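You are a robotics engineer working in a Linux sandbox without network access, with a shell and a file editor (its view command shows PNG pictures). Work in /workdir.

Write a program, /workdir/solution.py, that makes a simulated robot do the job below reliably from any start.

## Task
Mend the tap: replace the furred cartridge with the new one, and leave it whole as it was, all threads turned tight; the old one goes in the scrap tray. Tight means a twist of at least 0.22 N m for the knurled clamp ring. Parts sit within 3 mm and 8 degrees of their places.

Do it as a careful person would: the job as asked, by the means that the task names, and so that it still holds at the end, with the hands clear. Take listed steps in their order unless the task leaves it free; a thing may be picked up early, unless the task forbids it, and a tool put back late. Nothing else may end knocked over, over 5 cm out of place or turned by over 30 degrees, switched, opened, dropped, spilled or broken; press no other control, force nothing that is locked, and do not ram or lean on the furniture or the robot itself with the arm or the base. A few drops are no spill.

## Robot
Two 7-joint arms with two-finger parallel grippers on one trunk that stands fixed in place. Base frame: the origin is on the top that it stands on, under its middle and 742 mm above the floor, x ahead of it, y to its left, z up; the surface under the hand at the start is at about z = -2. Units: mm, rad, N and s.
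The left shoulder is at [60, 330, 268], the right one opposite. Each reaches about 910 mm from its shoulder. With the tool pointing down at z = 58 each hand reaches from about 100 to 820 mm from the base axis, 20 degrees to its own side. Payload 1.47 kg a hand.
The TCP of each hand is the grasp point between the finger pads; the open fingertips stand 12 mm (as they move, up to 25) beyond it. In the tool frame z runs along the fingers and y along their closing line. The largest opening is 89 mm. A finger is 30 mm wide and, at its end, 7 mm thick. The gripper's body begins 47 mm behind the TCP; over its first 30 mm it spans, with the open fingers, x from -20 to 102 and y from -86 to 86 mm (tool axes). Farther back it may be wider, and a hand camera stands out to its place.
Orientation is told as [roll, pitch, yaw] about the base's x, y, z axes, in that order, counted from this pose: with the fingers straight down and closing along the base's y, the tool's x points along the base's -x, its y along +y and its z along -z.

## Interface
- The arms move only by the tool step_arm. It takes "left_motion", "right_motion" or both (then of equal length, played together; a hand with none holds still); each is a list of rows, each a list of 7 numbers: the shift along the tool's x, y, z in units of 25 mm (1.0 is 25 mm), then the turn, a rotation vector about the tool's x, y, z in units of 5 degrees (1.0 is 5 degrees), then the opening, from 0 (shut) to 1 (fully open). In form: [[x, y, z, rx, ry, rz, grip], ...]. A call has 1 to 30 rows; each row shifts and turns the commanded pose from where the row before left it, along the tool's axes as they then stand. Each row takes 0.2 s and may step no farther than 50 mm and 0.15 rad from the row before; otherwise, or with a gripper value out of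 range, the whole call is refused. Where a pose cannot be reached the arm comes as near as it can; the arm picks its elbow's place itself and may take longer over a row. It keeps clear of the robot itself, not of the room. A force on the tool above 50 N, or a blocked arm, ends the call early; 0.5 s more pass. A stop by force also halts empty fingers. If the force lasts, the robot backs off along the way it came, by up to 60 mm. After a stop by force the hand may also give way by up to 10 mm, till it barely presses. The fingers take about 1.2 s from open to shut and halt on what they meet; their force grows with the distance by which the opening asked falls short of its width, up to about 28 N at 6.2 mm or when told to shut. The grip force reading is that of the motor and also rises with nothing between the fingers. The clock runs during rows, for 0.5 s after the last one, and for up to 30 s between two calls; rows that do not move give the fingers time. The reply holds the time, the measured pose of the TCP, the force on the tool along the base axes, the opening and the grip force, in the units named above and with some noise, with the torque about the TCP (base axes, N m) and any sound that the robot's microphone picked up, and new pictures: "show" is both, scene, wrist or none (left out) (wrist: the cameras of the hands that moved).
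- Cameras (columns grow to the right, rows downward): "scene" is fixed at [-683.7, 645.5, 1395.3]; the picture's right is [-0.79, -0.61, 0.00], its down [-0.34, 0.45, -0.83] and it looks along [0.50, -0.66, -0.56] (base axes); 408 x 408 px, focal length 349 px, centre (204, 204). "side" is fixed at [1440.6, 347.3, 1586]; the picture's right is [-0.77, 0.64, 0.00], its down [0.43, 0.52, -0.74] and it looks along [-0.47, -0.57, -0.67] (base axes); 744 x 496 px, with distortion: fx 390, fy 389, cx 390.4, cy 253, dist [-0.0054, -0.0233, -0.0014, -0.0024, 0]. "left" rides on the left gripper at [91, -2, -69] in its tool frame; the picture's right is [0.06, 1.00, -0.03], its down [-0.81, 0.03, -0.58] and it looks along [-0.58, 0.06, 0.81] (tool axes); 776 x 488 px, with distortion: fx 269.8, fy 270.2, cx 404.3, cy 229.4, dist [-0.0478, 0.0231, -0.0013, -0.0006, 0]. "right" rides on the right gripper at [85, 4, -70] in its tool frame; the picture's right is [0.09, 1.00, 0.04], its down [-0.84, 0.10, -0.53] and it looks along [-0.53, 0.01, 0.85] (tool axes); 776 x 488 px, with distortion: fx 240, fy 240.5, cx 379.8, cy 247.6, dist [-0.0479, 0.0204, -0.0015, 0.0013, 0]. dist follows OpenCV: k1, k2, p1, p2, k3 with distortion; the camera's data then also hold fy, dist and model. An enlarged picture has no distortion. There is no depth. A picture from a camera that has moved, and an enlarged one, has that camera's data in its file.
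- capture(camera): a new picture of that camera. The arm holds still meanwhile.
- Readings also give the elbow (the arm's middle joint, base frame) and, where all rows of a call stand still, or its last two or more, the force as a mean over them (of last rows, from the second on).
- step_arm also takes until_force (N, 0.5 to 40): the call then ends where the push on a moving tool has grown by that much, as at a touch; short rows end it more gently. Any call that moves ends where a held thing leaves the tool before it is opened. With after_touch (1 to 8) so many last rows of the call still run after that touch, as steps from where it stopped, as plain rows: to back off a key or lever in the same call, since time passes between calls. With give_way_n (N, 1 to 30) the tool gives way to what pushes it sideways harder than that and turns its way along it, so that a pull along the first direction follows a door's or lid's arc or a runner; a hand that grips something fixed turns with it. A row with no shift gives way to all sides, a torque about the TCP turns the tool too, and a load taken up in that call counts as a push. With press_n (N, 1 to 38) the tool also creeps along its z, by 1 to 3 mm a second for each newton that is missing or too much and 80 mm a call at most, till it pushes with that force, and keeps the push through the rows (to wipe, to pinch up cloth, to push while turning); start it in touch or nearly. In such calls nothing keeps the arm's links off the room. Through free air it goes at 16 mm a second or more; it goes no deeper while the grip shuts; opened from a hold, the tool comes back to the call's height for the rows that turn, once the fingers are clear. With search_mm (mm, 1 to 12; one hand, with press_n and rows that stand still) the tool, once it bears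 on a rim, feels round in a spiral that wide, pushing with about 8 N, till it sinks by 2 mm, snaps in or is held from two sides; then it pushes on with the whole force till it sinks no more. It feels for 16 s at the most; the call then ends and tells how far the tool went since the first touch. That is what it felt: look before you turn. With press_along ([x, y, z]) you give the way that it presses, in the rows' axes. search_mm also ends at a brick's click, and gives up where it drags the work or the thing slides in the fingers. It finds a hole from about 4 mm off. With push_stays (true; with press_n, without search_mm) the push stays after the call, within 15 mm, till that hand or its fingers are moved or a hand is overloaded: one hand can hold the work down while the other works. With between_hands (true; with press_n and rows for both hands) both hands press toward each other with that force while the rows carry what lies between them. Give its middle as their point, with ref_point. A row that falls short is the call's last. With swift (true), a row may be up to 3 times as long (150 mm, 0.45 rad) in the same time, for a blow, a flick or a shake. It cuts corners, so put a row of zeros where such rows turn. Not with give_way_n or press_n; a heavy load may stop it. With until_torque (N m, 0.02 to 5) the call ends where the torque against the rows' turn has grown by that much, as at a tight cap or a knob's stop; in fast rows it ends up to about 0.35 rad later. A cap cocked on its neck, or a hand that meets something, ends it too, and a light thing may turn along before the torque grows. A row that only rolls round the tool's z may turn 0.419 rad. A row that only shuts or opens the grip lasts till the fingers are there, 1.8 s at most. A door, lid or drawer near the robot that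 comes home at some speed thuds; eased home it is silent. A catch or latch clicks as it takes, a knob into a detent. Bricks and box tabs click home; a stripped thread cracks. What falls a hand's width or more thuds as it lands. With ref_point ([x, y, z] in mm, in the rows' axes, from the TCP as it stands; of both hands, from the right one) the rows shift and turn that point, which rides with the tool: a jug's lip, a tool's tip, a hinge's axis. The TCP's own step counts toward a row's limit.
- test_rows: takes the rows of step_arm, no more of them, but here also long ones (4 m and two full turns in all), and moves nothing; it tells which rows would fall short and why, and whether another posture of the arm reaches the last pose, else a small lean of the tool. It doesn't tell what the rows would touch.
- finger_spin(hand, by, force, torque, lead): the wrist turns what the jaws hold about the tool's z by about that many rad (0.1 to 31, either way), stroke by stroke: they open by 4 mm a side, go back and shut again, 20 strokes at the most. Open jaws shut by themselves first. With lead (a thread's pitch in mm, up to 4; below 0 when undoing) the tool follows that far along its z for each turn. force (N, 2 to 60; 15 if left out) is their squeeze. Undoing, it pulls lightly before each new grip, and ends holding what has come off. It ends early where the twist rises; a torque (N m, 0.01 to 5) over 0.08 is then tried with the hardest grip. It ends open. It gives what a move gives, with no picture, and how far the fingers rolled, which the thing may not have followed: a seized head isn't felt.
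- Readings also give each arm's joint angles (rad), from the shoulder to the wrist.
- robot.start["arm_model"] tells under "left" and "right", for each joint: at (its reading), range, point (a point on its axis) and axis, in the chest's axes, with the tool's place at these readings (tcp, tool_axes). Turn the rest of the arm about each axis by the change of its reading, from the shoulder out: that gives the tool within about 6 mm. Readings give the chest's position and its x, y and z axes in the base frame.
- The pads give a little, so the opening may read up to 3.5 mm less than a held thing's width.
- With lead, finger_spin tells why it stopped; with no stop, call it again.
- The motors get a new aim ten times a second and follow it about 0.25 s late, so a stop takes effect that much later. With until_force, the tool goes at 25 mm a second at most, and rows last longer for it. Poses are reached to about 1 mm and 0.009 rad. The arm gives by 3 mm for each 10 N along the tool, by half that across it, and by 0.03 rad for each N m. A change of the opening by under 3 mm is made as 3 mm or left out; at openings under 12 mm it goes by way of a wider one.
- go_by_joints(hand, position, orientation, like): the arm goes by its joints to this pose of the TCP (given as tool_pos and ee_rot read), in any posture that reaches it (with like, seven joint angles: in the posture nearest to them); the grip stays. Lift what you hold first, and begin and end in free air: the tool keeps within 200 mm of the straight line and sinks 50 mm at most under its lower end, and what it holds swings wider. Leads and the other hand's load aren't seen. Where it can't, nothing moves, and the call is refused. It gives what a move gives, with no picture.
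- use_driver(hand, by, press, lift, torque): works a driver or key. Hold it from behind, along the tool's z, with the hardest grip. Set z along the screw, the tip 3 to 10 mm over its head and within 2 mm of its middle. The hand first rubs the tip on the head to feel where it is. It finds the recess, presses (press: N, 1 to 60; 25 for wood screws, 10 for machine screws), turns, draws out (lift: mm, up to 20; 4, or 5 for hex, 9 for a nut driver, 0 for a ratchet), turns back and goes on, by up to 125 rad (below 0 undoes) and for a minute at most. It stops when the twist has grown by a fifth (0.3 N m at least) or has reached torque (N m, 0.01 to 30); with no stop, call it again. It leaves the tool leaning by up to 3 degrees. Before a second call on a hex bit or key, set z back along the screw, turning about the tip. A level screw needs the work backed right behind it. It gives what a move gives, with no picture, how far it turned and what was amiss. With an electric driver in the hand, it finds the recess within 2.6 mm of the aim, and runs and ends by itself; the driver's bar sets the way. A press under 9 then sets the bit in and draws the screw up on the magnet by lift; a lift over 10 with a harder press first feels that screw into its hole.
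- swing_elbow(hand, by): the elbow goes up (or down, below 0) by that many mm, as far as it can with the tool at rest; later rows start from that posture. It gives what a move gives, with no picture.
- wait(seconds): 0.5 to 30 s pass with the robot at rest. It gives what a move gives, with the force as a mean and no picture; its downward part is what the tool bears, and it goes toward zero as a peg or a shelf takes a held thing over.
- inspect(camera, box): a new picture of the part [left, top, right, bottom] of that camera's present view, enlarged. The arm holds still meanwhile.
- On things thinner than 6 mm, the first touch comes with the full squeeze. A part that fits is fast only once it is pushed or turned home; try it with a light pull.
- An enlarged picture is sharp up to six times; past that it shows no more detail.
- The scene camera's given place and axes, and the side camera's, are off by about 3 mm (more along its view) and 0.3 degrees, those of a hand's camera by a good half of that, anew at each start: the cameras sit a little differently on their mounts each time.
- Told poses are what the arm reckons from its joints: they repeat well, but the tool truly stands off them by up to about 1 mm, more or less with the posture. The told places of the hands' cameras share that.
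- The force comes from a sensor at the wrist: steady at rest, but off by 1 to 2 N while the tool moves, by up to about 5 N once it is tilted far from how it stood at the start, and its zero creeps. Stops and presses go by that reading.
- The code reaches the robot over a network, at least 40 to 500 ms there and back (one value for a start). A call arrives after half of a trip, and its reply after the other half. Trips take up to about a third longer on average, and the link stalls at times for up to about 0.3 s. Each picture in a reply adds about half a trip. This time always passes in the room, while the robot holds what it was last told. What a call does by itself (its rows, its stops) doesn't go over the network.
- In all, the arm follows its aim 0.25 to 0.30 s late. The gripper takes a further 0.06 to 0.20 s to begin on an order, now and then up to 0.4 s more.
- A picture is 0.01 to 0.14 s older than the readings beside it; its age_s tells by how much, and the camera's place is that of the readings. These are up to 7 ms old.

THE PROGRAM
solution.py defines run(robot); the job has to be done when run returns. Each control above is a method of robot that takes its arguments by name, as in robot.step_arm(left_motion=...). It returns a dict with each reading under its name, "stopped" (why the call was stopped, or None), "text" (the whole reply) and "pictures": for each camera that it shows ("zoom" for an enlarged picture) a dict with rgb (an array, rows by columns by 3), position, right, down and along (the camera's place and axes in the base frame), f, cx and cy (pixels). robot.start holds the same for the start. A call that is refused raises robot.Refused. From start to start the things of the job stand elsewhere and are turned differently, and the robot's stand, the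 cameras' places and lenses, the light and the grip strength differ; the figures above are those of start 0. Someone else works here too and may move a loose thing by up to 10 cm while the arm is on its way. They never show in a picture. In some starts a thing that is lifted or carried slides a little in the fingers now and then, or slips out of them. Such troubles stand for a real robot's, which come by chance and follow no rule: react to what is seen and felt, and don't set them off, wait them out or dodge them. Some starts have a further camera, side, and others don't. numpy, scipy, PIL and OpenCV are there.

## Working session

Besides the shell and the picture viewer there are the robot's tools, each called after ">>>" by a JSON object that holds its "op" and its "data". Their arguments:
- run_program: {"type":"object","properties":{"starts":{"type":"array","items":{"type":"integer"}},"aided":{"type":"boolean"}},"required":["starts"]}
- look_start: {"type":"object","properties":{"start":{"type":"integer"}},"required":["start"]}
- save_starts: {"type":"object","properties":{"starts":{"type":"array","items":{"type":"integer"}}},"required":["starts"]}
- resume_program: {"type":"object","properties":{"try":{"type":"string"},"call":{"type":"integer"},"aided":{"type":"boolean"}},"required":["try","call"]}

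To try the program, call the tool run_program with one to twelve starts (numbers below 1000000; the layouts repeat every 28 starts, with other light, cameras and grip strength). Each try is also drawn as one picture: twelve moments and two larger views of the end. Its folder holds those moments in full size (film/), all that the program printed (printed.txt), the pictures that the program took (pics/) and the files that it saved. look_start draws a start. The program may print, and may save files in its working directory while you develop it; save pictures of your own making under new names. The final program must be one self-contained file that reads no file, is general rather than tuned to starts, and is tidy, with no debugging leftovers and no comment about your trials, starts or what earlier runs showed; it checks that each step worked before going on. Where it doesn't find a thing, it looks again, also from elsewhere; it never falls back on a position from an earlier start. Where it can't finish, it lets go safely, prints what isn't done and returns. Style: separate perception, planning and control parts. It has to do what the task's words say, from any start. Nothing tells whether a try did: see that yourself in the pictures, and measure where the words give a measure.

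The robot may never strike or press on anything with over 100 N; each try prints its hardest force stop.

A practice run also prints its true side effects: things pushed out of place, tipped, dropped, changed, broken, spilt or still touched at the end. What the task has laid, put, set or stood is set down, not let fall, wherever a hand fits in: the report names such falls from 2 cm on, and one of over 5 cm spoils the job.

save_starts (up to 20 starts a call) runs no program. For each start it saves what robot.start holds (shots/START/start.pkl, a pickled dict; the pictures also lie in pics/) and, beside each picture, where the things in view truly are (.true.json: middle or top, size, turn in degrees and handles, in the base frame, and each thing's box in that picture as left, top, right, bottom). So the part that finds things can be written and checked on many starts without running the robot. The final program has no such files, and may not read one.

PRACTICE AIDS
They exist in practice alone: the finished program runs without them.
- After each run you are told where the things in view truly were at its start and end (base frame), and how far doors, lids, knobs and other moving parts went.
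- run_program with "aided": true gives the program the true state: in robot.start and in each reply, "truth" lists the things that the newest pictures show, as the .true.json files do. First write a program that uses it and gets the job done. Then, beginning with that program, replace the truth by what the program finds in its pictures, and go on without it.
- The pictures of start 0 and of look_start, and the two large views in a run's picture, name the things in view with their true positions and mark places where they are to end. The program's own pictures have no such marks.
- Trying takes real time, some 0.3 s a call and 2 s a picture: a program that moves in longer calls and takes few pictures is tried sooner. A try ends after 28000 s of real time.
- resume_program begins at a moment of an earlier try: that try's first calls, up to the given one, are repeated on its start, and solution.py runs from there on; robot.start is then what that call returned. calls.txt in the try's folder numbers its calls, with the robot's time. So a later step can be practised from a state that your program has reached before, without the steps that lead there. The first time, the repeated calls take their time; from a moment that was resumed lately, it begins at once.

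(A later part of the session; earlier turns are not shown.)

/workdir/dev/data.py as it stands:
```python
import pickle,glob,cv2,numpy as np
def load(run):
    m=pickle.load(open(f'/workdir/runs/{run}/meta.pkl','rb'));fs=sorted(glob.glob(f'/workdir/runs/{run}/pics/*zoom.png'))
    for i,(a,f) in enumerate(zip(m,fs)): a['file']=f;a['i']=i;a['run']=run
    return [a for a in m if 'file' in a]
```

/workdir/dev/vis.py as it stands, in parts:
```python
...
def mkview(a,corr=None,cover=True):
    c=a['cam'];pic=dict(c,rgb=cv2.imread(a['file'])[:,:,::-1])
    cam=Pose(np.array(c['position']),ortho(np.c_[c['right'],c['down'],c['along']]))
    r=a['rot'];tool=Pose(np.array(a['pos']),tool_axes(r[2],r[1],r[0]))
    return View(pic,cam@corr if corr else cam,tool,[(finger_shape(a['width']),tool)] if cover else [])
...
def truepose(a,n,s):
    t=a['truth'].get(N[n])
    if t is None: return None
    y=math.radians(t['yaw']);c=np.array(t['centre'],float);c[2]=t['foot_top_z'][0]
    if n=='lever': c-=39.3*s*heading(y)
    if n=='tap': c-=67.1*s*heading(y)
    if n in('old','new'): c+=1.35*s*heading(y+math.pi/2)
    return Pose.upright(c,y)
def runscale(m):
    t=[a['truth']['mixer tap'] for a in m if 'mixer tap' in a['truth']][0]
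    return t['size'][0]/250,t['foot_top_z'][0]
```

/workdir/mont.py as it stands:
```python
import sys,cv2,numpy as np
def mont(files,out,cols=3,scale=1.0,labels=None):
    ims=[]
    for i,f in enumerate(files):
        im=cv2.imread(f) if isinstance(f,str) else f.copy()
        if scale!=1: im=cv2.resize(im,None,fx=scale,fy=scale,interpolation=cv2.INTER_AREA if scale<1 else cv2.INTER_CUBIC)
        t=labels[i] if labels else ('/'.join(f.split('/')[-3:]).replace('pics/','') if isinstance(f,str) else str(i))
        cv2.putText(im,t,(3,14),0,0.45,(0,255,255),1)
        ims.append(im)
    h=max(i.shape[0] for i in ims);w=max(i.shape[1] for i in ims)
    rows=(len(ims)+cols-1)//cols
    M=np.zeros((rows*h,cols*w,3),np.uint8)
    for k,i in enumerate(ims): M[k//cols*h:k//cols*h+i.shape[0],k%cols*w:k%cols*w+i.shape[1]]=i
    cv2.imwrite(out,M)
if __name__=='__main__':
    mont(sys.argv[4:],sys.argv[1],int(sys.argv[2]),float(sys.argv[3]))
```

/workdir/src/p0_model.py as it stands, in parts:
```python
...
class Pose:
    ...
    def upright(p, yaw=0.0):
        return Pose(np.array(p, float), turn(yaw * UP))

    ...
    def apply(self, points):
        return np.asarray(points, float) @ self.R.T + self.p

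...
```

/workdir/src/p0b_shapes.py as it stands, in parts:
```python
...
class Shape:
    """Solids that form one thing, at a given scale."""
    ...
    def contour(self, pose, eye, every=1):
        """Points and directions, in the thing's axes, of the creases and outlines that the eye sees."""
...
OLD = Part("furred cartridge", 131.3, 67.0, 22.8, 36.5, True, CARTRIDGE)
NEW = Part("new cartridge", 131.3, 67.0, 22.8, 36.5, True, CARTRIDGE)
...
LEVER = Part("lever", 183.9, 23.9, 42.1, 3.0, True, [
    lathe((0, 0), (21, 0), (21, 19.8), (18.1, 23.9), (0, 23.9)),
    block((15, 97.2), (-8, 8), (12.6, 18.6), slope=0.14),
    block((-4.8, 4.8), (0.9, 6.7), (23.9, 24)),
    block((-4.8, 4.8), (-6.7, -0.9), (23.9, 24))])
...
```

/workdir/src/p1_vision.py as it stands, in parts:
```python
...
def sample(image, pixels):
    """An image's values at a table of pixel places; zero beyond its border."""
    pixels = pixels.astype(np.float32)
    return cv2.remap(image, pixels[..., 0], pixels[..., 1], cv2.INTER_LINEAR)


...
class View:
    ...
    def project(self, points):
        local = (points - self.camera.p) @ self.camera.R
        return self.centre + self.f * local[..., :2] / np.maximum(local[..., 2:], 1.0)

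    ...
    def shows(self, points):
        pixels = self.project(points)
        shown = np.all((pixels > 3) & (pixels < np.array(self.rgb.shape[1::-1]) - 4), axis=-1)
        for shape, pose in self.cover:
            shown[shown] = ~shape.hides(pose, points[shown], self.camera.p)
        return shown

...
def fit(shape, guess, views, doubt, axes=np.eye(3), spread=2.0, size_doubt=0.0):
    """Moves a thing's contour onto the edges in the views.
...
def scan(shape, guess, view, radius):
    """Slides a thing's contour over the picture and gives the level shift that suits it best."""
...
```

```bash
cd /workdir; grep '^#' runs/020_start5/log.txt | grep -v '^# >' | tr '\n' ';' | sed 's/#   search/s/g; s/# < //g; s/ tilt/ t/g' | cut -c1-7000; echo; echo; awk '$1+0>=385 && $1+0<=420 || (p && /^#/) {print; p=($1+0<420)}' runs/020_start0/log.txt | cut -c1-200
```

```text
survey err [-2.6, 0.4, 2.5] yaw 0.5 t 0.0/0 s 1.046;s [0.77, 0.77, 0.77];see_tap err [-1.7, 1.0, 3.9] yaw 0.0 t 0.3/0 s 1.046;s [0.75, 0.75, 0.75];see_tap err [2.1, 0.8, 3.9] yaw 0.1 t 0.2/0 s 1.046;s [0.77, 0.77, 0.77];see_tap err [1.5, 0.7, 3.8] yaw 0.2 t 0.2/0 s 1.046;s [0.77, 0.77, 0.77];see_tap err [-1.6, 0.7, 3.6] yaw 0.0 t 0.3/0 s 1.046;s [0.78, 0.78, 0.78];see_tap err [-1.9, 1.1, 4.1] yaw 0.0 t 0.3/0 s 1.046;s [0.75, 0.75, 0.75];see_tap err [-2.6, -2.4, 3.6] yaw 0.3 t 0.2/0 s 1.046;s [0.78, 0.78, 0.78];see_tap err [-2.3, -2.3, 3.0] yaw 0.3 t 0.2/0 s 1.046;press_top lever gap -1.8 ;measure_tap err [0.1, -0.9, 0.9] yaw 0.1 t 0.0/0 s 1.049;# corr [ 0.94 -1.75  0.33] [3.  2.2 3.1];# PRINT left s 1.049 z -3.8;s [0.61, 0.61, 0.61];see_tap err [0.1, -0.4, 0.9] yaw 0.1 t 0.0/0 s 1.049;see_on_tap lever err [0.6, 0.6, 1.2] yaw 0.1 t 0.0/0;close_on lever err [0.6, 0.6, 1.2] yaw 0.1 t 0.0/0;s [0.88, 0.88, 0.87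, 0.87];see_held lever err [-0.0, -0.8, 0.5] yaw 0.1 t 0.3/0 hold [-0.   0.3  0.8];s [0.8, 0.8, 0.69, 0.53];see_loose lever err [1.0, -1.5, 0.5] yaw -0.1 t 0.5/0;s [0.63, 0.63, 0.63];see_tap err [-0.1, 0.2, 0.9] yaw -0.1 t 0.1/0 s 1.049;see_on_tap dome err [0.0, -0.8, 1.6] yaw -0.0 t 0.0/0;close_on dome err [0.0, -0.8, 1.6] yaw -0.0 t 0.0/0;s [0.74, 0.74, 0.74, 0.74];see_held dome err [1.6, -0.0, 0.5] yaw -0.0 t 0.4/0 hold [-0.4  0.3  1.3];s [0.79];see_loose dome err [0.8, 1.1, 0.7] yaw -0.0 t 0.5/0;s [0.53, 0.53, 0.53];see_tap err [0.8, 1.6, 0.7] yaw 0.3 t 0.3/0 s 1.049;see_on_tap clamp ring err [0.3, 0.9, 1.7] yaw 0.0 t 0.0/0;close_on clamp ring err [0.3, 0.9, 1.7] yaw 0.0 t 0.0/0;s [0.82, 0.82, 0.82, 0.81];see_held clamp ring err [-0.1, -1.1, 1.1] yaw 0.0 t 0.3/0 hold [-0.2  0.3 -1.7];s [0.73];see_loose clamp ring err [-1.0, -0.6, -1.6] yaw 0.0 t 0.5/0;s [0.73, 0.73, 0.73];see_tap err [-0.2, -0.9, 0.9] yaw -0.1 t 0.0/0 s 1.049;see_on_tap furred cartridge err [0.1, -1.0, 1.3] yaw 0.6 t 0.0/1;close_on furred cartridge err [0.1, -1.0, 1.3] yaw 0.6 t 0.0/1;s [0.74, 0.74, 0.74, 0.74];see_held furred cartridge err [-2.1, -0.1, 1.5] yaw 0.2 t 0.3/0 hold [-0.2  0.3 -0.4];s [0.64, 0.64, 0.64, 0.63];see_loose furred cartridge err [-2.4, -1.0, -1.6] yaw -0.1 t 0.2/0;s [0.73, 0.73, 0.72, 0.72];see_loose new cartridge err [-1.1, -1.3, 0.3] yaw 0.7 t 0.4/0;s [0.75];s [0.75];close_on new cartridge err [-0.2, -1.4, 1.4] yaw 0.4 t 0.0/0;s [0.83, 0.82, 0.82, 0.82];see_held new cartridge err [-0.3, -0.7, 1.0] yaw -0.0 t 0.4/0 hold [-0.4  0.2  0.4];s [0.79, 0.79, 0.79];see_tap err [-0.5, -1.5, 0.9] yaw 0.1 t 0.0/0 s 1.049;enter new cartridge over seat 27.5 [-0.2  0.  -0.1];s [0.69, 0.69, 0.69];see_tap err [-0.5, -1.3, 0.9] yaw -0.0 t 0.0/0 s 1.049;press_top new cartridge gap 0.5 ;s [0.7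, 0.7, 0.7];see_tap err [-0.2, -1.1, 1.0] yaw -0.1 t 0.1/0 s 1.049;see_on_tap new cartridge err [0.3, -0.9, 2.0] yaw -0.4 t 0.0/1;s [0.74];see_loose clamp ring err [-1.5, -0.6, -1.6] yaw 0.0 t 0.5/0;s [0.89];s [0.89];close_on clamp ring err [-0.7, -0.2, 0.8] yaw 0.0 t 0.0/0;s [0.85, 0.85, 0.85, 0.84];see_held clamp ring err [0.5, -1.6, 1.6] yaw 0.0 t 0.3/0 hold [-0.1  0.3  0.5];s [0.6, 0.6, 0.6];see_tap err [-0.6, -1.7, 1.0] yaw 0.4 t 0.4/0 s 1.049;enter clamp ring over seat 8.9 [0.  0.1 0.1];s [0.69, 0.69, 0.69];see_tap err [-0.6, -1.7, 1.0] yaw 0.1 t 0.3/0 s 1.049;press_top clamp ring gap 0.2 ;s [0.7, 0.7, 0.7];see_tap err [0.0, -1.4, 1.0] yaw 0.1 t 0.2/0 s 1.049;see_on_tap clamp ring err [-0.3, -1.0, 1.0] yaw -0.0 t 0.0/0;s [0.78];see_loose dome err [0.6, 0.6, 0.7] yaw -0.0 t 0.5/0;s [0.72];s [0.72];close_on dome err [0.6, 0.4, 0.7] yaw -0.0 t 0.0/0;s [0.73, 0.73, 0.73, 0.73];see_held dome err [-0.0, -0.6, 0.9] yaw -0.0 t 0.1/0 hold [ 0.5  0.3 -0.8];s [0.64, 0.64, 0.64];see_tap err [0.1, -0.7, 0.8] yaw -0.1 t 0.2/0 s 1.049;enter dome over seat 1.4 [-0.5  0.1  0.9];s [0.66, 0.66, 0.66];see_tap err [-0.7, -0.4, 0.9] yaw -0.2 t 0.2/0 s 1.049;press_top dome gap 0.0 heard: snap;s [0.72, 0.72, 0.72];see_tap err [0.1, -0.7, 0.9] yaw -0.3 t 0.1/0 s 1.049;see_on_tap dome err [0.1, -0.7, 1.3] yaw 0.0 t 0.0/0;s [0.8, 0.8, 0.7, 0.52];see_loose lever err [1.2, -1.1, 0.6] yaw -0.1 t 0.5/0;s [0.8];s [0.8];close_on lever err [0.9, -0.9, 0.5] yaw 0.1 t 0.0/0;s [0.92, 0.92, 0.92, 0.92];see_held lever err [-0.1, -0.2, 1.5] yaw -0.5 t 0.3/0 hold [-0.2  0.3  0.2];s [0.52, 0.52, 0.52];see_tap err [0.8, -0.7, 0.9] yaw -0.1 t 0.1/0 s 1.049;enter lever over seat 7.8 [0.  0.  0.3];s [0.66, 0.66, 0.66];see_tap err [0.4, -0.7, 0.8] yaw 0.0 t 0.1/0 s 1.049;press_top lever gap 0.1 heard: snap;s [0.66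, 0.66, 0.66];see_tap err [0.5, -0.6, 0.9] yaw -0.0 t 0.1/0 s 1.049;see_on_tap lever err [0.3, 0.4, 1.0] yaw 0.5 t 0.0/0;# PRINT The tap is mended.;# PRINT real 875 cpu 39;


385 667.9 r 3 [361.8, 121.0, 23.7] [-0.2, 0.1, -123.7] F [-0.6, -0.1, 0.8] T [0.01, -0.09, -0.01] w 54.9 27.4 el 493  
386 669.1 r 3 [361.8, 121.0, 23.7] [-0.2, 0.1, -123.7] F [-0.6, 0.3, 0.7] T [-0.02, -0.09, -0.01] w 54.9 27.3 el 493  
# < close_on dome err [0.2, -0.3, 1.1] yaw -0.0 tilt 0.0/0
387 670.9 r 6 [362.1, 120.9, 43.5] [-0.2, 0.1, -123.7] F [-0.3, 0.3, 0.3] T [-0.04, -0.05, -0.01] w 54.9 27.0 el 501  
# > enter dome
388 test every row is in reach
389 676.5 r 24 [302.2, -204.4, 257.2] [-0.1, -0.4, -141.0] F [-0.5, 0.2, 0.4] T [-0.02, -0.09, -0.02] w 54.9 27.2 el 522  
390 677.6 r wait [302.1, -204.6, 257.5] [-0.1, -0.4, -141.0] F [-0.8, -0.2, -0.2] T [0.03, -0.12, -0.01] w 54.9 27.2 el 522 {'seconds': 0.5} 
391 PIC 48 right see_held dome rt 682
#   search [0.72, 0.72, 0.72, 0.72]
# < see_held dome err [0.2, -0.4, 0.7] yaw 0.0 tilt 0.5/1 hold [ 0.2 -0.   0.3]
392 PIC 49 right see_tap dome rt 683
#   search [0.6, 0.6, 0.6]
# < see_tap err [-0.8, -0.3, 0.6] yaw -0.1 tilt 0.1/0 s 1.001
393 680.2 r 6 [267.0, -161.7, 227.8] [0.0, 0.5, -141.0] F [-0.4, 0.5, 0.3] T [-0.08, -0.07, -0.01] w 54.9 26.9 el 518  
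394 681.4 r 3 [267.9, -162.4, 227.6] [0.0, 0.0, -141.0] F [-0.3, 0.2, 0.4] T [-0.03, -0.04, 0.0] w 54.9 27.6 el 521  
395 682.6 r 3 [267.4, -161.5, 227.4] [0.0, 0.0, -141.0] F [-0.3, 0.1, 0.1] T [-0.01, -0.05, -0.01] w 54.9 27.6 el 521  
396 683.8 r 3 [267.4, -161.5, 227.5] [0.0, 0.0, -141.0] F [-0.3, 0.2, 0.0] T [-0.03, -0.05, -0.01] w 54.9 27.7 el 521  
397 685.0 r 3 [267.4, -161.6, 227.3] [0.0, 0.0, -140.5] F [-0.1, -0.2, 0.3] T [0.04, -0.01, -0.01] w 54.9 27.7 el 521  
398 689.5 r 20 [267.9, -161.9, 176.6] [0.0, 0.0, -140.5] F [-0.6, -0.2, 0.8] T [0.02, -0.08, 0.0] w 54.9 26.8 el 528 {'until_force': 3.5} stopped in row 19 (right hand): the force on the tool changed 
# < enter dome over seat 1.4 [-0.5  0.   0.5]
# > push_on dome
399 690.7 r 3 [268.3, -161.5, 176.5] [-0.1, 0.1, -140.5] F [-1.4, -0.9, 4.6] T [0.04, -0.02, -0.01] w 54.9 27.4 el 529  
400 691.9 r 3 [268.3, -161.4, 176.4] [-0.1, 0.2, -140.5] F [-2.9, -2.5, 10.6] T [0.03, 0.07, -0.01] w 54.9 27.3 el 528  
401 693.1 r 3 [268.4, -161.4, 176.3] [0.0, 0.2, -140.5] F [-5.3, -4.1, 15.2] T [-0.02, 0.01, -0.01] w 54.9 27.4 el 528  
402 694.3 r 3 [268.0, -161.7, 176.4] [0.0, 0.3, -140.5] F [-0.1, 0.1, 6.1] T [0.03, -0.05, -0.01] w 54.9 27.0 el 528  
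403 695.5 r 3 [267.3, -162.1, 176.5] [0.0, 0.3, -140.5] F [1.5, 1.2, 1.9] T [0.07, -0.11, 0.0] w 54.9 27.2 el 527  
404 696.6 r 3 [267.3, -162.1, 176.7] [0.0, 0.2, -140.5] F [1.8, 1.8, 0.1] T [0.03, -0.12, 0.0] w 54.9 27.7 el 527  
405 697.9 r 3 [267.3, -162.1, 176.7] [0.0, 0.2, -140.5] F [1.8, 1.6, 0.3] T [0.06, -0.11, 0.0] w 54.9 26.9 el 527  
406 699.4 r 3 [267.1, -162.3, 176.2] [0.0, 0.2, -140.5] F [-0.1, 0.1, 0.3] T [-0.02, -0.02, -0.01] w 76.8 0.1 el 528  
407 700.6 r 3 [267.1, -162.5, 226.9] [0.0, 0.1, -140.5] F [-0.7, -0.2, 0.3] T [0.04, -0.11, -0.01] w 76.8 0.1 el 520  
408 PIC 50 right see_tap  rt 708
#   search [0.58, 0.58, 0.58]
# < see_tap err [-0.7, -0.6, 0.5] yaw 0.0 tilt 0.1/0 s 1.001
# > press_top dome
409 701.9 r 1 [267.7, -162.1, 238.1] [0.0, 0.1, -140.5] F [-0.5, 0.1, 0.4] T [-0.01, -0.09, -0.02] w 76.8 0.1 el 520  
410 703.9 r 3 [267.7, -162.1, 238.2] [0.0, 0.1, -140.5] F [-0.5, 0.2, 0.3] T [-0.02, -0.08, -0.02] w 28.3 0.0 el 520  
411 704.9 r 2 [267.3, -162.2, 218.7] [0.0, -0.3, -140.5] F [-0.5, 0.0, 0.6] T [0.02, -0.08, 0.0] w 28.3 0.0 el 521  
412 706.1 r 3 [268.1, -161.9, 219.0] [0.0, 0.2, -140.5] F [-0.5, 0.2, 0.5] T [-0.03, -0.08, -0.01] w 28.3 0.0 el 520  
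413 707.3 r 3 [267.2, -162.3, 218.8] [0.0, 0.2, -140.5] F [-0.7, 0.6, 0.5] T [-0.08, -0.12, -0.01] w 28.3 0.0 el 521  
414 709.9 r 15 [267.5, -162.3, 204.5] [0.0, 0.1, -140.5] F [-0.5, -0.3, 1.4] T [0.01, -0.05, -0.02] w 28.3 0.1 el 523 {'until_force': 3.0} stopped in row 10 (right hand): the force on the tool changed
415 711.0 r 3 [267.6, -162.1, 204.5] [0.0, 0.3, -140.5] F [-0.6, 0.1, 4.5] T [0.0, -0.12, -0.02] w 28.3 0.1 el 522  
416 712.2 r 3 [267.8, -161.9, 204.3] [0.0, 0.2, -140.5] F [-2.3, -1.7, 10.0] T [-0.04, -0.04, -0.01] w 28.3 0.8 el 522  
417 714.1 r 3 [267.8, -161.8, 202.8] [0.1, 0.2, -140.5] F [-3.7, -2.9, 12.6] T [-0.11, 0.07, -0.01] w 29.2 2.0 el 522  heard: snap
418 715.0 r 3 [266.5, -162.7, 239.6] [0.2, 0.2, -140.5] F [-1.1, 0.2, 0.4] T [-0.04, -0.15, -0.01] w 28.9 0.1 el 518  stopped in row 3 (right hand): the held thing left the tool; the commanded pose is
# PRINT Trying again: stopped in row 3 (right hand): the held thing left the tool; the commanded pose is now the measured one
# > let_go 
419 716.8 r 3 [266.4, -162.8, 239.8] [0.2, 0.2, -140.5] F [-0.8, 0.1, 0.3] T [-0.02, -0.12, -0.02] w 50.8 0.0 el 518  
420 718.0 r 3 [266.4, -162.8, 290.1] [0.1, 0.2, -140.5] F [-0.5, 0.0, 0.1] T [0.0, -0.09, -0.01] w 50.8 0.1 el 517  
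```

```bash
cd /workdir && cat > lg.sh <<'E'
#!/bin/bash
# lg.sh run from to
awk -v a=$2 -v b=$3 '/^[0-9]/{n=$1+0} n>=a&&n<=b' /workdir/runs/$1/log.txt | sed 's/ el [0-9]*//; s/, /,/g; s/stopped in row/stop/; s/the force on the tool changed by as much as was asked//' | cut -c1-${4:-190}
E
chmod +x lg.sh; ./lg.sh 020_start3 51 82
```

```text
51 test every row is in reach
52 100.8 l 18 [195.3,-38.4,270.5] [0.2,-0.1,83.8] F [-0.5,0.4,-0.3] T [-0.06,-0.07,0.0] w 62.5 0.0  
53 PIC 13 left see_tap  rt 95
#   search [0.62,0.62,0.62]
# < see_tap err [-0.1,0.4,-0.5] yaw -0.3 tilt 0.0/0 s 0.972
# < see_on_tap lever err [-0.0,0.0,0.6] yaw -0.2 tilt 0.0/0
# > close_on lever left 0.01
54 103.1 l 3 [194.2,-39.0,270.2] [0.2,-0.1,83.8] F [-0.3,0.3,-0.1] T [-0.05,-0.04,0.01] w 62.5 0.2  
55 104.4 l 3 [195.1,-39.6,270.1] [-0.2,0.1,83.8] F [-0.2,0.2,-0.1] T [-0.04,-0.02,0.01] w 62.5 0.1  
56 105.7 l 3 [195.0,-38.4,271.3] [-0.2,0.1,83.8] F [-0.4,0.3,-0.2] T [-0.05,-0.06,0.01] w 62.5 0.0  
57 107.0 l 3 [195.3,-39.6,270.4] [0.2,-0.1,83.8] F [-0.4,0.0,-0.1] T [-0.01,-0.06,0.0] w 62.5 0.1  
58 110.9 l 16 [195.1,-39.4,200.5] [0.2,-0.2,83.8] F [-0.4,-0.2,-0.1] T [0.02,-0.06,0.0] w 62.5 0.0 {'until_force': 7} 
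59 113.0 l 3 [194.9,-39.4,200.7] [0.2,-0.2,83.8] F [-1.7,0.1,0.3] T [0.01,0.0,0.01] w 40.7 27.7  
60 114.2 l 3 [194.9,-39.4,200.7] [0.2,-0.2,83.8] F [-1.9,0.1,0.2] T [0.02,0.0,0.0] w 40.7 28.1  
# < close_on lever err [-0.0,0.0,0.6] yaw -0.2 tilt 0.0/0
# > pull lever
61 115.5 l 3 [194.9,-39.4,200.7] [0.2,-0.2,83.8] F [-0.4,-1.0,-2.9] T [0.0,-0.02,0.0] w 40.7 28.0  
62 116.8 l 3 [194.9,-39.4,200.7] [0.2,-0.2,83.8] F [0.5,-2.8,-7.4] T [-0.04,-0.06,0.0] w 40.7 27.3  
63 118.1 l 3 [194.9,-39.4,200.7] [0.2,-0.2,83.9] F [0.9,-3.8,-9.6] T [-0.07,-0.08,0.0] w 40.7 27.8  
64 119.4 l 3 [194.5,-38.7,200.6] [0.3,-0.2,84.0] F [0.7,-3.7,-12.5] T [-0.13,-0.04,0.06] w 40.7 28.1  
65 120.7 l 3 [194.6,-39.1,201.0] [0.4,-0.5,83.9] F [-1.2,1.1,-15.8] T [0.01,-0.04,0.03] w 40.7 27.8  
66 122.0 l 3 [194.3,-39.4,201.8] [0.3,-0.5,84.0] F [-0.2,-1.7,-18.6] T [0.06,-0.03,0.07] w 40.7 27.9  
67 123.3 l 3 [195.0,-39.3,204.2] [0.3,-0.5,83.8] F [0.0,-0.5,-17.6] T [0.02,-0.05,-0.04] w 40.7 28.1  
68 125.2 l 6 [195.3,-38.7,200.9] [0.3,-0.2,83.8] F [-0.3,4.2,-10.2] T [-0.05,0.04,-0.06] w 40.7 27.9  
69 126.5 l 3 [195.1,-41.0,222.5] [0.1,-0.1,83.9] F [-0.4,0.1,-1.1] T [0.0,-0.06,0.01] w 40.7 28.3  heard: pop
70 127.8 l 3 [195.0,-40.6,221.5] [0.2,-0.2,83.8] F [-0.4,0.0,-0.9] T [0.0,-0.06,0.0] w 40.7 27.7  
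# > park lever
71 test every row is in reach
72 132.7 l 22 [354.1,-87.1,88.7] [0.1,0.2,166.8] F [-0.1,0.0,-0.1] T [-0.03,-0.02,0.02] w 0.0 15.6  stop 19 (left hand): the held thing left the tool; the commanded pose is now the measured 
# PRINT Trying again: the part left the fingers
# > let_go lever
73 134.6 l 3 [354.4,-86.9,88.7] [0.1,0.1,166.8] F [-0.4,0.3,-0.1] T [-0.05,-0.06,0.01] w 22.0 0.0  
74 135.8 l 3 [354.2,-86.9,139.1] [0.1,0.2,166.8] F [-0.3,-0.2,-0.3] T [0.02,-0.06,0.0] w 22.0 0.0  
# > find lever
75 test every row is in reach
76 139.0 l 11 [364.5,-87.6,305.0] [0.2,0.1,125.9] F [-0.5,0.2,-0.1] T [-0.05,-0.08,0.01] w 88.4 0.1  
77 PIC 14 left see_loose lever rt 133
#   search [0.09,0.09,0.08,0.06]
# < see_loose lever None
78 test every row is in reach
79 141.5 l 3 [354.2,-86.6,304.5] [-0.3,0.0,125.5] F [-0.1,0.0,-0.2] T [-0.01,-0.01,0.01] w 88.4 0.0  
80 PIC 15 left find lever rt 136
#   search [0.32,0.31,0.31,0.3]
81 test every row is in reach
82 146.6 l 5 [395.0,-5.6,305.7] [0.2,-0.3,134.9] F [-0.6,-0.1,-0.4] T [0.01,-0.09,0.0] w 88.4 0.0  
```

```bash
cd /workdir && python3 - <<'E'
import sys;sys.path.insert(0,'dev')
from vis import *
m=load('020_start3')
for a in m[14:17]: print(a['truth'].get('tap lever'))
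m2=load('020_start22')
ims=[m[14]['file'],m[15]['file']]
mont(ims,'m.png',2,0.9)
E
./lg.sh 020_start22 165 182;  grep '^# <' runs/020_start22/log.txt | sed 's/# < //g; s/ tilt/ t/g' | tail -34
```

```text
{'name': 'tap lever', 'centre': [289.0, -34.0, 49.0], 'size': [117.0, 41.0, 33.0], 'yaw': 128.0, 'tilt': 72, 'foot_top_z': [-12.0, 110.0]}
{'name': 'tap lever', 'centre': [289.0, -34.0, 49.0], 'size': [117.0, 41.0, 33.0], 'yaw': 128.0, 'tilt': 72, 'foot_top_z': [-12.0, 110.0]}
{'name': 'tap lever', 'centre': [289.0, -34.0, 49.0], 'size': [117.0, 41.0, 33.0], 'yaw': 128.0, 'tilt': 72, 'foot_top_z': [-12.0, 110.0]}
165 315.5 l 22 [164.7,-42.2,179.4] [0.5,-0.1,-174.1] F [0.0,0.0,-0.4] T [-0.01,0.01,0.0] w 46.0 26.7 {'give_way_n': 3} 
166 316.7 l 3 [164.5,-42.3,181.1] [0.5,-0.1,-174.1] F [0.0,-0.3,-0.2] T [0.04,0.01,0.0] w 46.0 27.2  
167 318.0 l 3 [164.5,-42.2,183.0] [0.5,-0.1,-174.1] F [0.0,-0.4,-0.7] T [0.05,0.02,0.0] w 46.0 27.5  
168 319.2 l 3 [164.3,-42.0,185.5] [0.5,-0.1,-174.1] F [-0.1,-0.1,-0.4] T [0.01,-0.01,0.01] w 46.0 27.6  
169 321.6 l 9 [164.1,-41.8,222.8] [0.3,-0.3,-174.2] F [-0.1,-0.1,-0.5] T [0.02,0.0,0.0] w 46.0 27.7  
# > park clamp ring
170 test every row is in reach
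171 323.8 l 29 [239.9,1.8,206.9] [0.4,-0.7,-167.0] F [0.2,-0.2,-0.3] T [0.03,0.04,-0.01] w 25.2 0.8  heard: thud | stop 7 (left hand): the held thing left the tool; the commanded pose is now
# PRINT Trying again: the part left the fingers
# > let_go clamp ring
172 326.0 l 3 [239.7,1.7,207.1] [0.5,-0.6,-167.0] F [-0.1,0.0,0.2] T [-0.01,-0.02,0.02] w 47.2 0.1  
173 327.3 l 3 [240.1,2.4,257.2] [0.5,-0.6,-167.0] F [-0.2,-0.3,0.1] T [0.04,-0.03,0.01] w 47.2 0.0  
# > find clamp ring
174 test every row is in reach
175 331.1 l 15 [240.2,1.6,303.1] [0.3,0.0,119.0] F [0.1,-0.2,0.2] T [0.02,0.02,-0.01] w 88.8 0.2  
176 PIC 20 left see_loose clamp ring rt 339
#   search [0.11]
# < see_loose clamp ring None
177 test every row is in reach
178 332.9 l 3 [239.8,1.5,304.3] [-0.2,-0.2,118.5] F [-0.1,-0.2,0.0] T [0.01,0.0,0.0] w 88.8 0.0  
179 PIC 21 left find clamp ring rt 341
#   search [0.81,0.81,0.8,0.8]
180 test every row is in reach
181 335.3 l 4 [227.6,-36.9,303.6] [0.0,0.3,114.6] F [0.1,0.0,0.1] T [-0.02,0.02,0.01] w 88.8 0.1  
182 PIC 22 left see_loose clamp ring rt 344
#   search [0.73]
# < see_loose clamp ring err [-0.1,0.4,-0.2] yaw 0.0 tilt 0.8/0
# > scrap 
# > draw_off furred cartridge
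see_tap err [-1.2, 0.3, 0.6] yaw 0.3 t 0.0/0 s 0.990
press_top new cartridge gap 0.2 
see_tap err [-1.3, 0.0, 0.6] yaw 0.2 t 0.1/0 s 0.990
see_on_tap new cartridge err [-0.0, -0.0, 1.3] yaw -2.6 t 0.0/0
see_loose clamp ring err [-0.1, 0.1, -0.2] yaw 0.0 t 0.7/0
close_on clamp ring err [2.7, 0.5, 2.2] yaw 0.0 t 0.0/0
see_held clamp ring err [2.7, 0.3, 2.1] yaw 0.0 t 0.1/0 hold [ 2.5 -0.6  3.1]
see_loose clamp ring err [-0.0, 1.1, 1.6] yaw 0.0 t 0.9/0
close_on clamp ring err [-0.3, 0.2, 0.5] yaw 0.0 t 0.0/0
see_held clamp ring err [-0.3, -0.5, 0.8] yaw 0.0 t 0.4/0 hold [-0.1  0.1  0.2]
see_tap err [-1.0, -0.3, 0.8] yaw 0.5 t 0.2/0 s 0.990
enter clamp ring over seat 4.5 [ 0.  -0.2  0.9]
see_tap err [0.1, 0.8, 0.9] yaw 0.4 t 0.2/0 s 0.990
press_top clamp ring gap 0.1 
see_tap err [0.0, 0.8, 0.8] yaw 0.5 t 0.2/0 s 0.990
see_on_tap clamp ring err [-0.2, -0.3, 0.4] yaw 0.0 t 0.0/0
see_loose dome err [-0.2, -0.5, 0.8] yaw -0.0 t 0.2/0
close_on dome err [-0.4, -0.2, 0.7] yaw -0.0 t 0.0/0
see_held dome err [0.2, -0.4, 0.7] yaw -0.0 t 0.3/1 hold [0.1 0.  0.3]
see_tap err [0.2, 0.4, 0.8] yaw 0.4 t 0.1/0 s 0.990
enter dome over seat 1.2 [ 0.7 -0.7  2.1]
see_tap err [0.1, 1.1, 0.7] yaw 0.7 t 0.1/0 s 0.990
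press_top dome gap -0.5 heard: snap
see_tap err [0.1, 1.2, 0.8] yaw 0.7 t 0.1/0 s 0.990
see_on_tap dome err [-0.3, -0.5, 1.0] yaw -0.0 t 0.0/0
see_loose lever err [-0.4, -0.3, 1.7] yaw 0.1 t 0.3/0
close_on lever err [-0.3, 0.1, 0.8] yaw 0.3 t 0.0/0
see_held lever err [0.7, -0.1, 0.2] yaw 0.6 t 0.4/0 hold [0.3 0.1 0.7]
see_tap err [1.4, 1.0, 0.6] yaw 1.2 t 0.0/0 s 0.990
enter lever over seat 6.4 [-0.2 -0.9  0.1]
see_tap err [0.2, 0.3, 0.6] yaw 0.4 t 0.1/0 s 0.990
press_top lever gap 0.7 heard: snap
see_tap err [0.2, 0.1, 0.6] yaw 0.4 t 0.1/0 s 0.990
see_on_tap lever err [-0.9, -0.7, -0.0] yaw -0.5 t 0.0/0
```

View /workdir/m.png

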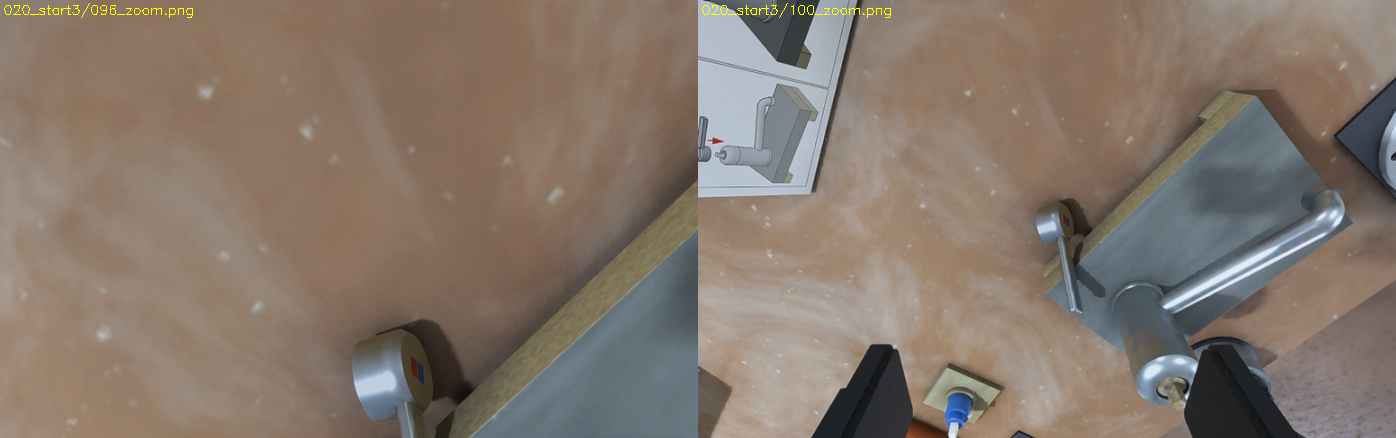

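```bash
cd /workdir && cat > dev/t7.py <<'E'
from vis import *
import time,os
for run in sorted(os.listdir('runs')):
    if run[:3] not in('016','018','020'): continue
    m=load(run);s,z=runscale(m);out={}
    for a in m:
        for n,part in(('old',OLD),('new',NEW)):
            p=truepose(a,n,s)
            if p is None or p.p[2]>100 and n=='new' or a['pos'] is None: continue
            v=mkview(a)
            pts=p.apply((part.solids[0].edges[::5,:3]*[.8,.8,.6]+[0,0,4])*s)
            sh=v.shows(pts)
            if sh.mean()<.9 or p.p[2]>100: continue
            lab=np.median(sample(v.lab,v.project(pts)[None])[0],axis=0)
            out.setdefault(n,[]).append(lab)
    print(run,{n:(np.min(x,0).round().tolist(),np.max(x,0).round().tolist()) for n,x in out.items()})
v=mkview(load('020_start3')[15]);core=Shape(LEVER.solids[:1],1.0);g=Pose.upright((330,-80,0))
scan(core,g,v,45);t=time.time()
for i in range(50): scan(core,g,v,45)
print('scan',(time.time()-t)/50);t=time.time()
for i in range(50): v.contour(core,g,2)
print('contour',(time.time()-t)/50);t=time.time()
for i in range(10): fit(core,g,[v],(5,5,5,.3,.3,0))
print('fit',(time.time()-t)/10)
E
python3 dev/t7.py
```

```text
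016_start1 {'new': ([26.0, 11.0, -35.0], [26.0, 11.0, -35.0])}
016_start3 {'new': ([12.0, -2.0, -56.0], [54.0, 14.0, -1.0]), 'old': ([11.0, -1.0, -3.0], [53.0, 2.0, 9.0])}
016_start4 {'old': ([21.0, -6.0, 12.0], [56.0, -2.0, 20.0]), 'new': ([16.0, -1.0, -44.0], [53.0, 11.0, 4.0])}
016_start5 {'new': ([10.0, 1.0, -33.0], [51.0, 5.0, 4.0]), 'old': ([16.0, 1.0, 2.0], [29.0, 4.0, 12.0])}
018_start12 {'new': ([29.0, 3.0, -39.0], [45.0, 4.0, -26.0])}
018_start14 {'new': ([14.0, -1.0, -28.0], [35.0, 5.0, 1.0])}
018_start18 {'new': ([32.0, 0.0, -43.0], [74.0, 10.0, 1.0])}
018_start2 {'new': ([34.0, 4.0, -39.0], [50.0, 5.0, -29.0])}
018_start3 {'new': ([40.0, -2.0, -49.0], [53.0, 12.0, -10.0])}
018_start31 {'new': ([28.0, 3.0, -46.0], [58.0, 11.0, -8.0])}
018_start6 {'new': ([13.0, 3.0, -46.0], [48.0, 8.0, 3.0])}
018_start8 {'new': ([38.0, 7.0, -45.0], [51.0, 9.0, -38.0])}
020_start0 {'new': ([20.0, 1.0, -47.0], [56.0, 9.0, 3.0]), 'old': ([32.0, 4.0, 7.0], [55.0, 5.0, 8.0])}
020_start22 {'new': ([27.0, 0.0, -39.0], [68.0, 5.0, -15.0]), 'old': ([12.0, -1.0, 4.0], [77.0, 5.0, 31.0])}
020_start3 {'new': ([18.0, -0.0, -54.0], [54.0, 14.0, -4.0])}
020_start5 {'new': ([32.0, 3.0, -39.0], [49.0, 6.0, -22.0]), 'old': ([28.0, 3.0, 12.0], [32.0, 8.0, 13.0])}
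scan 0.0011382246017456056
contour 0.0005282449722290039
fit 0.014487528800964355
```

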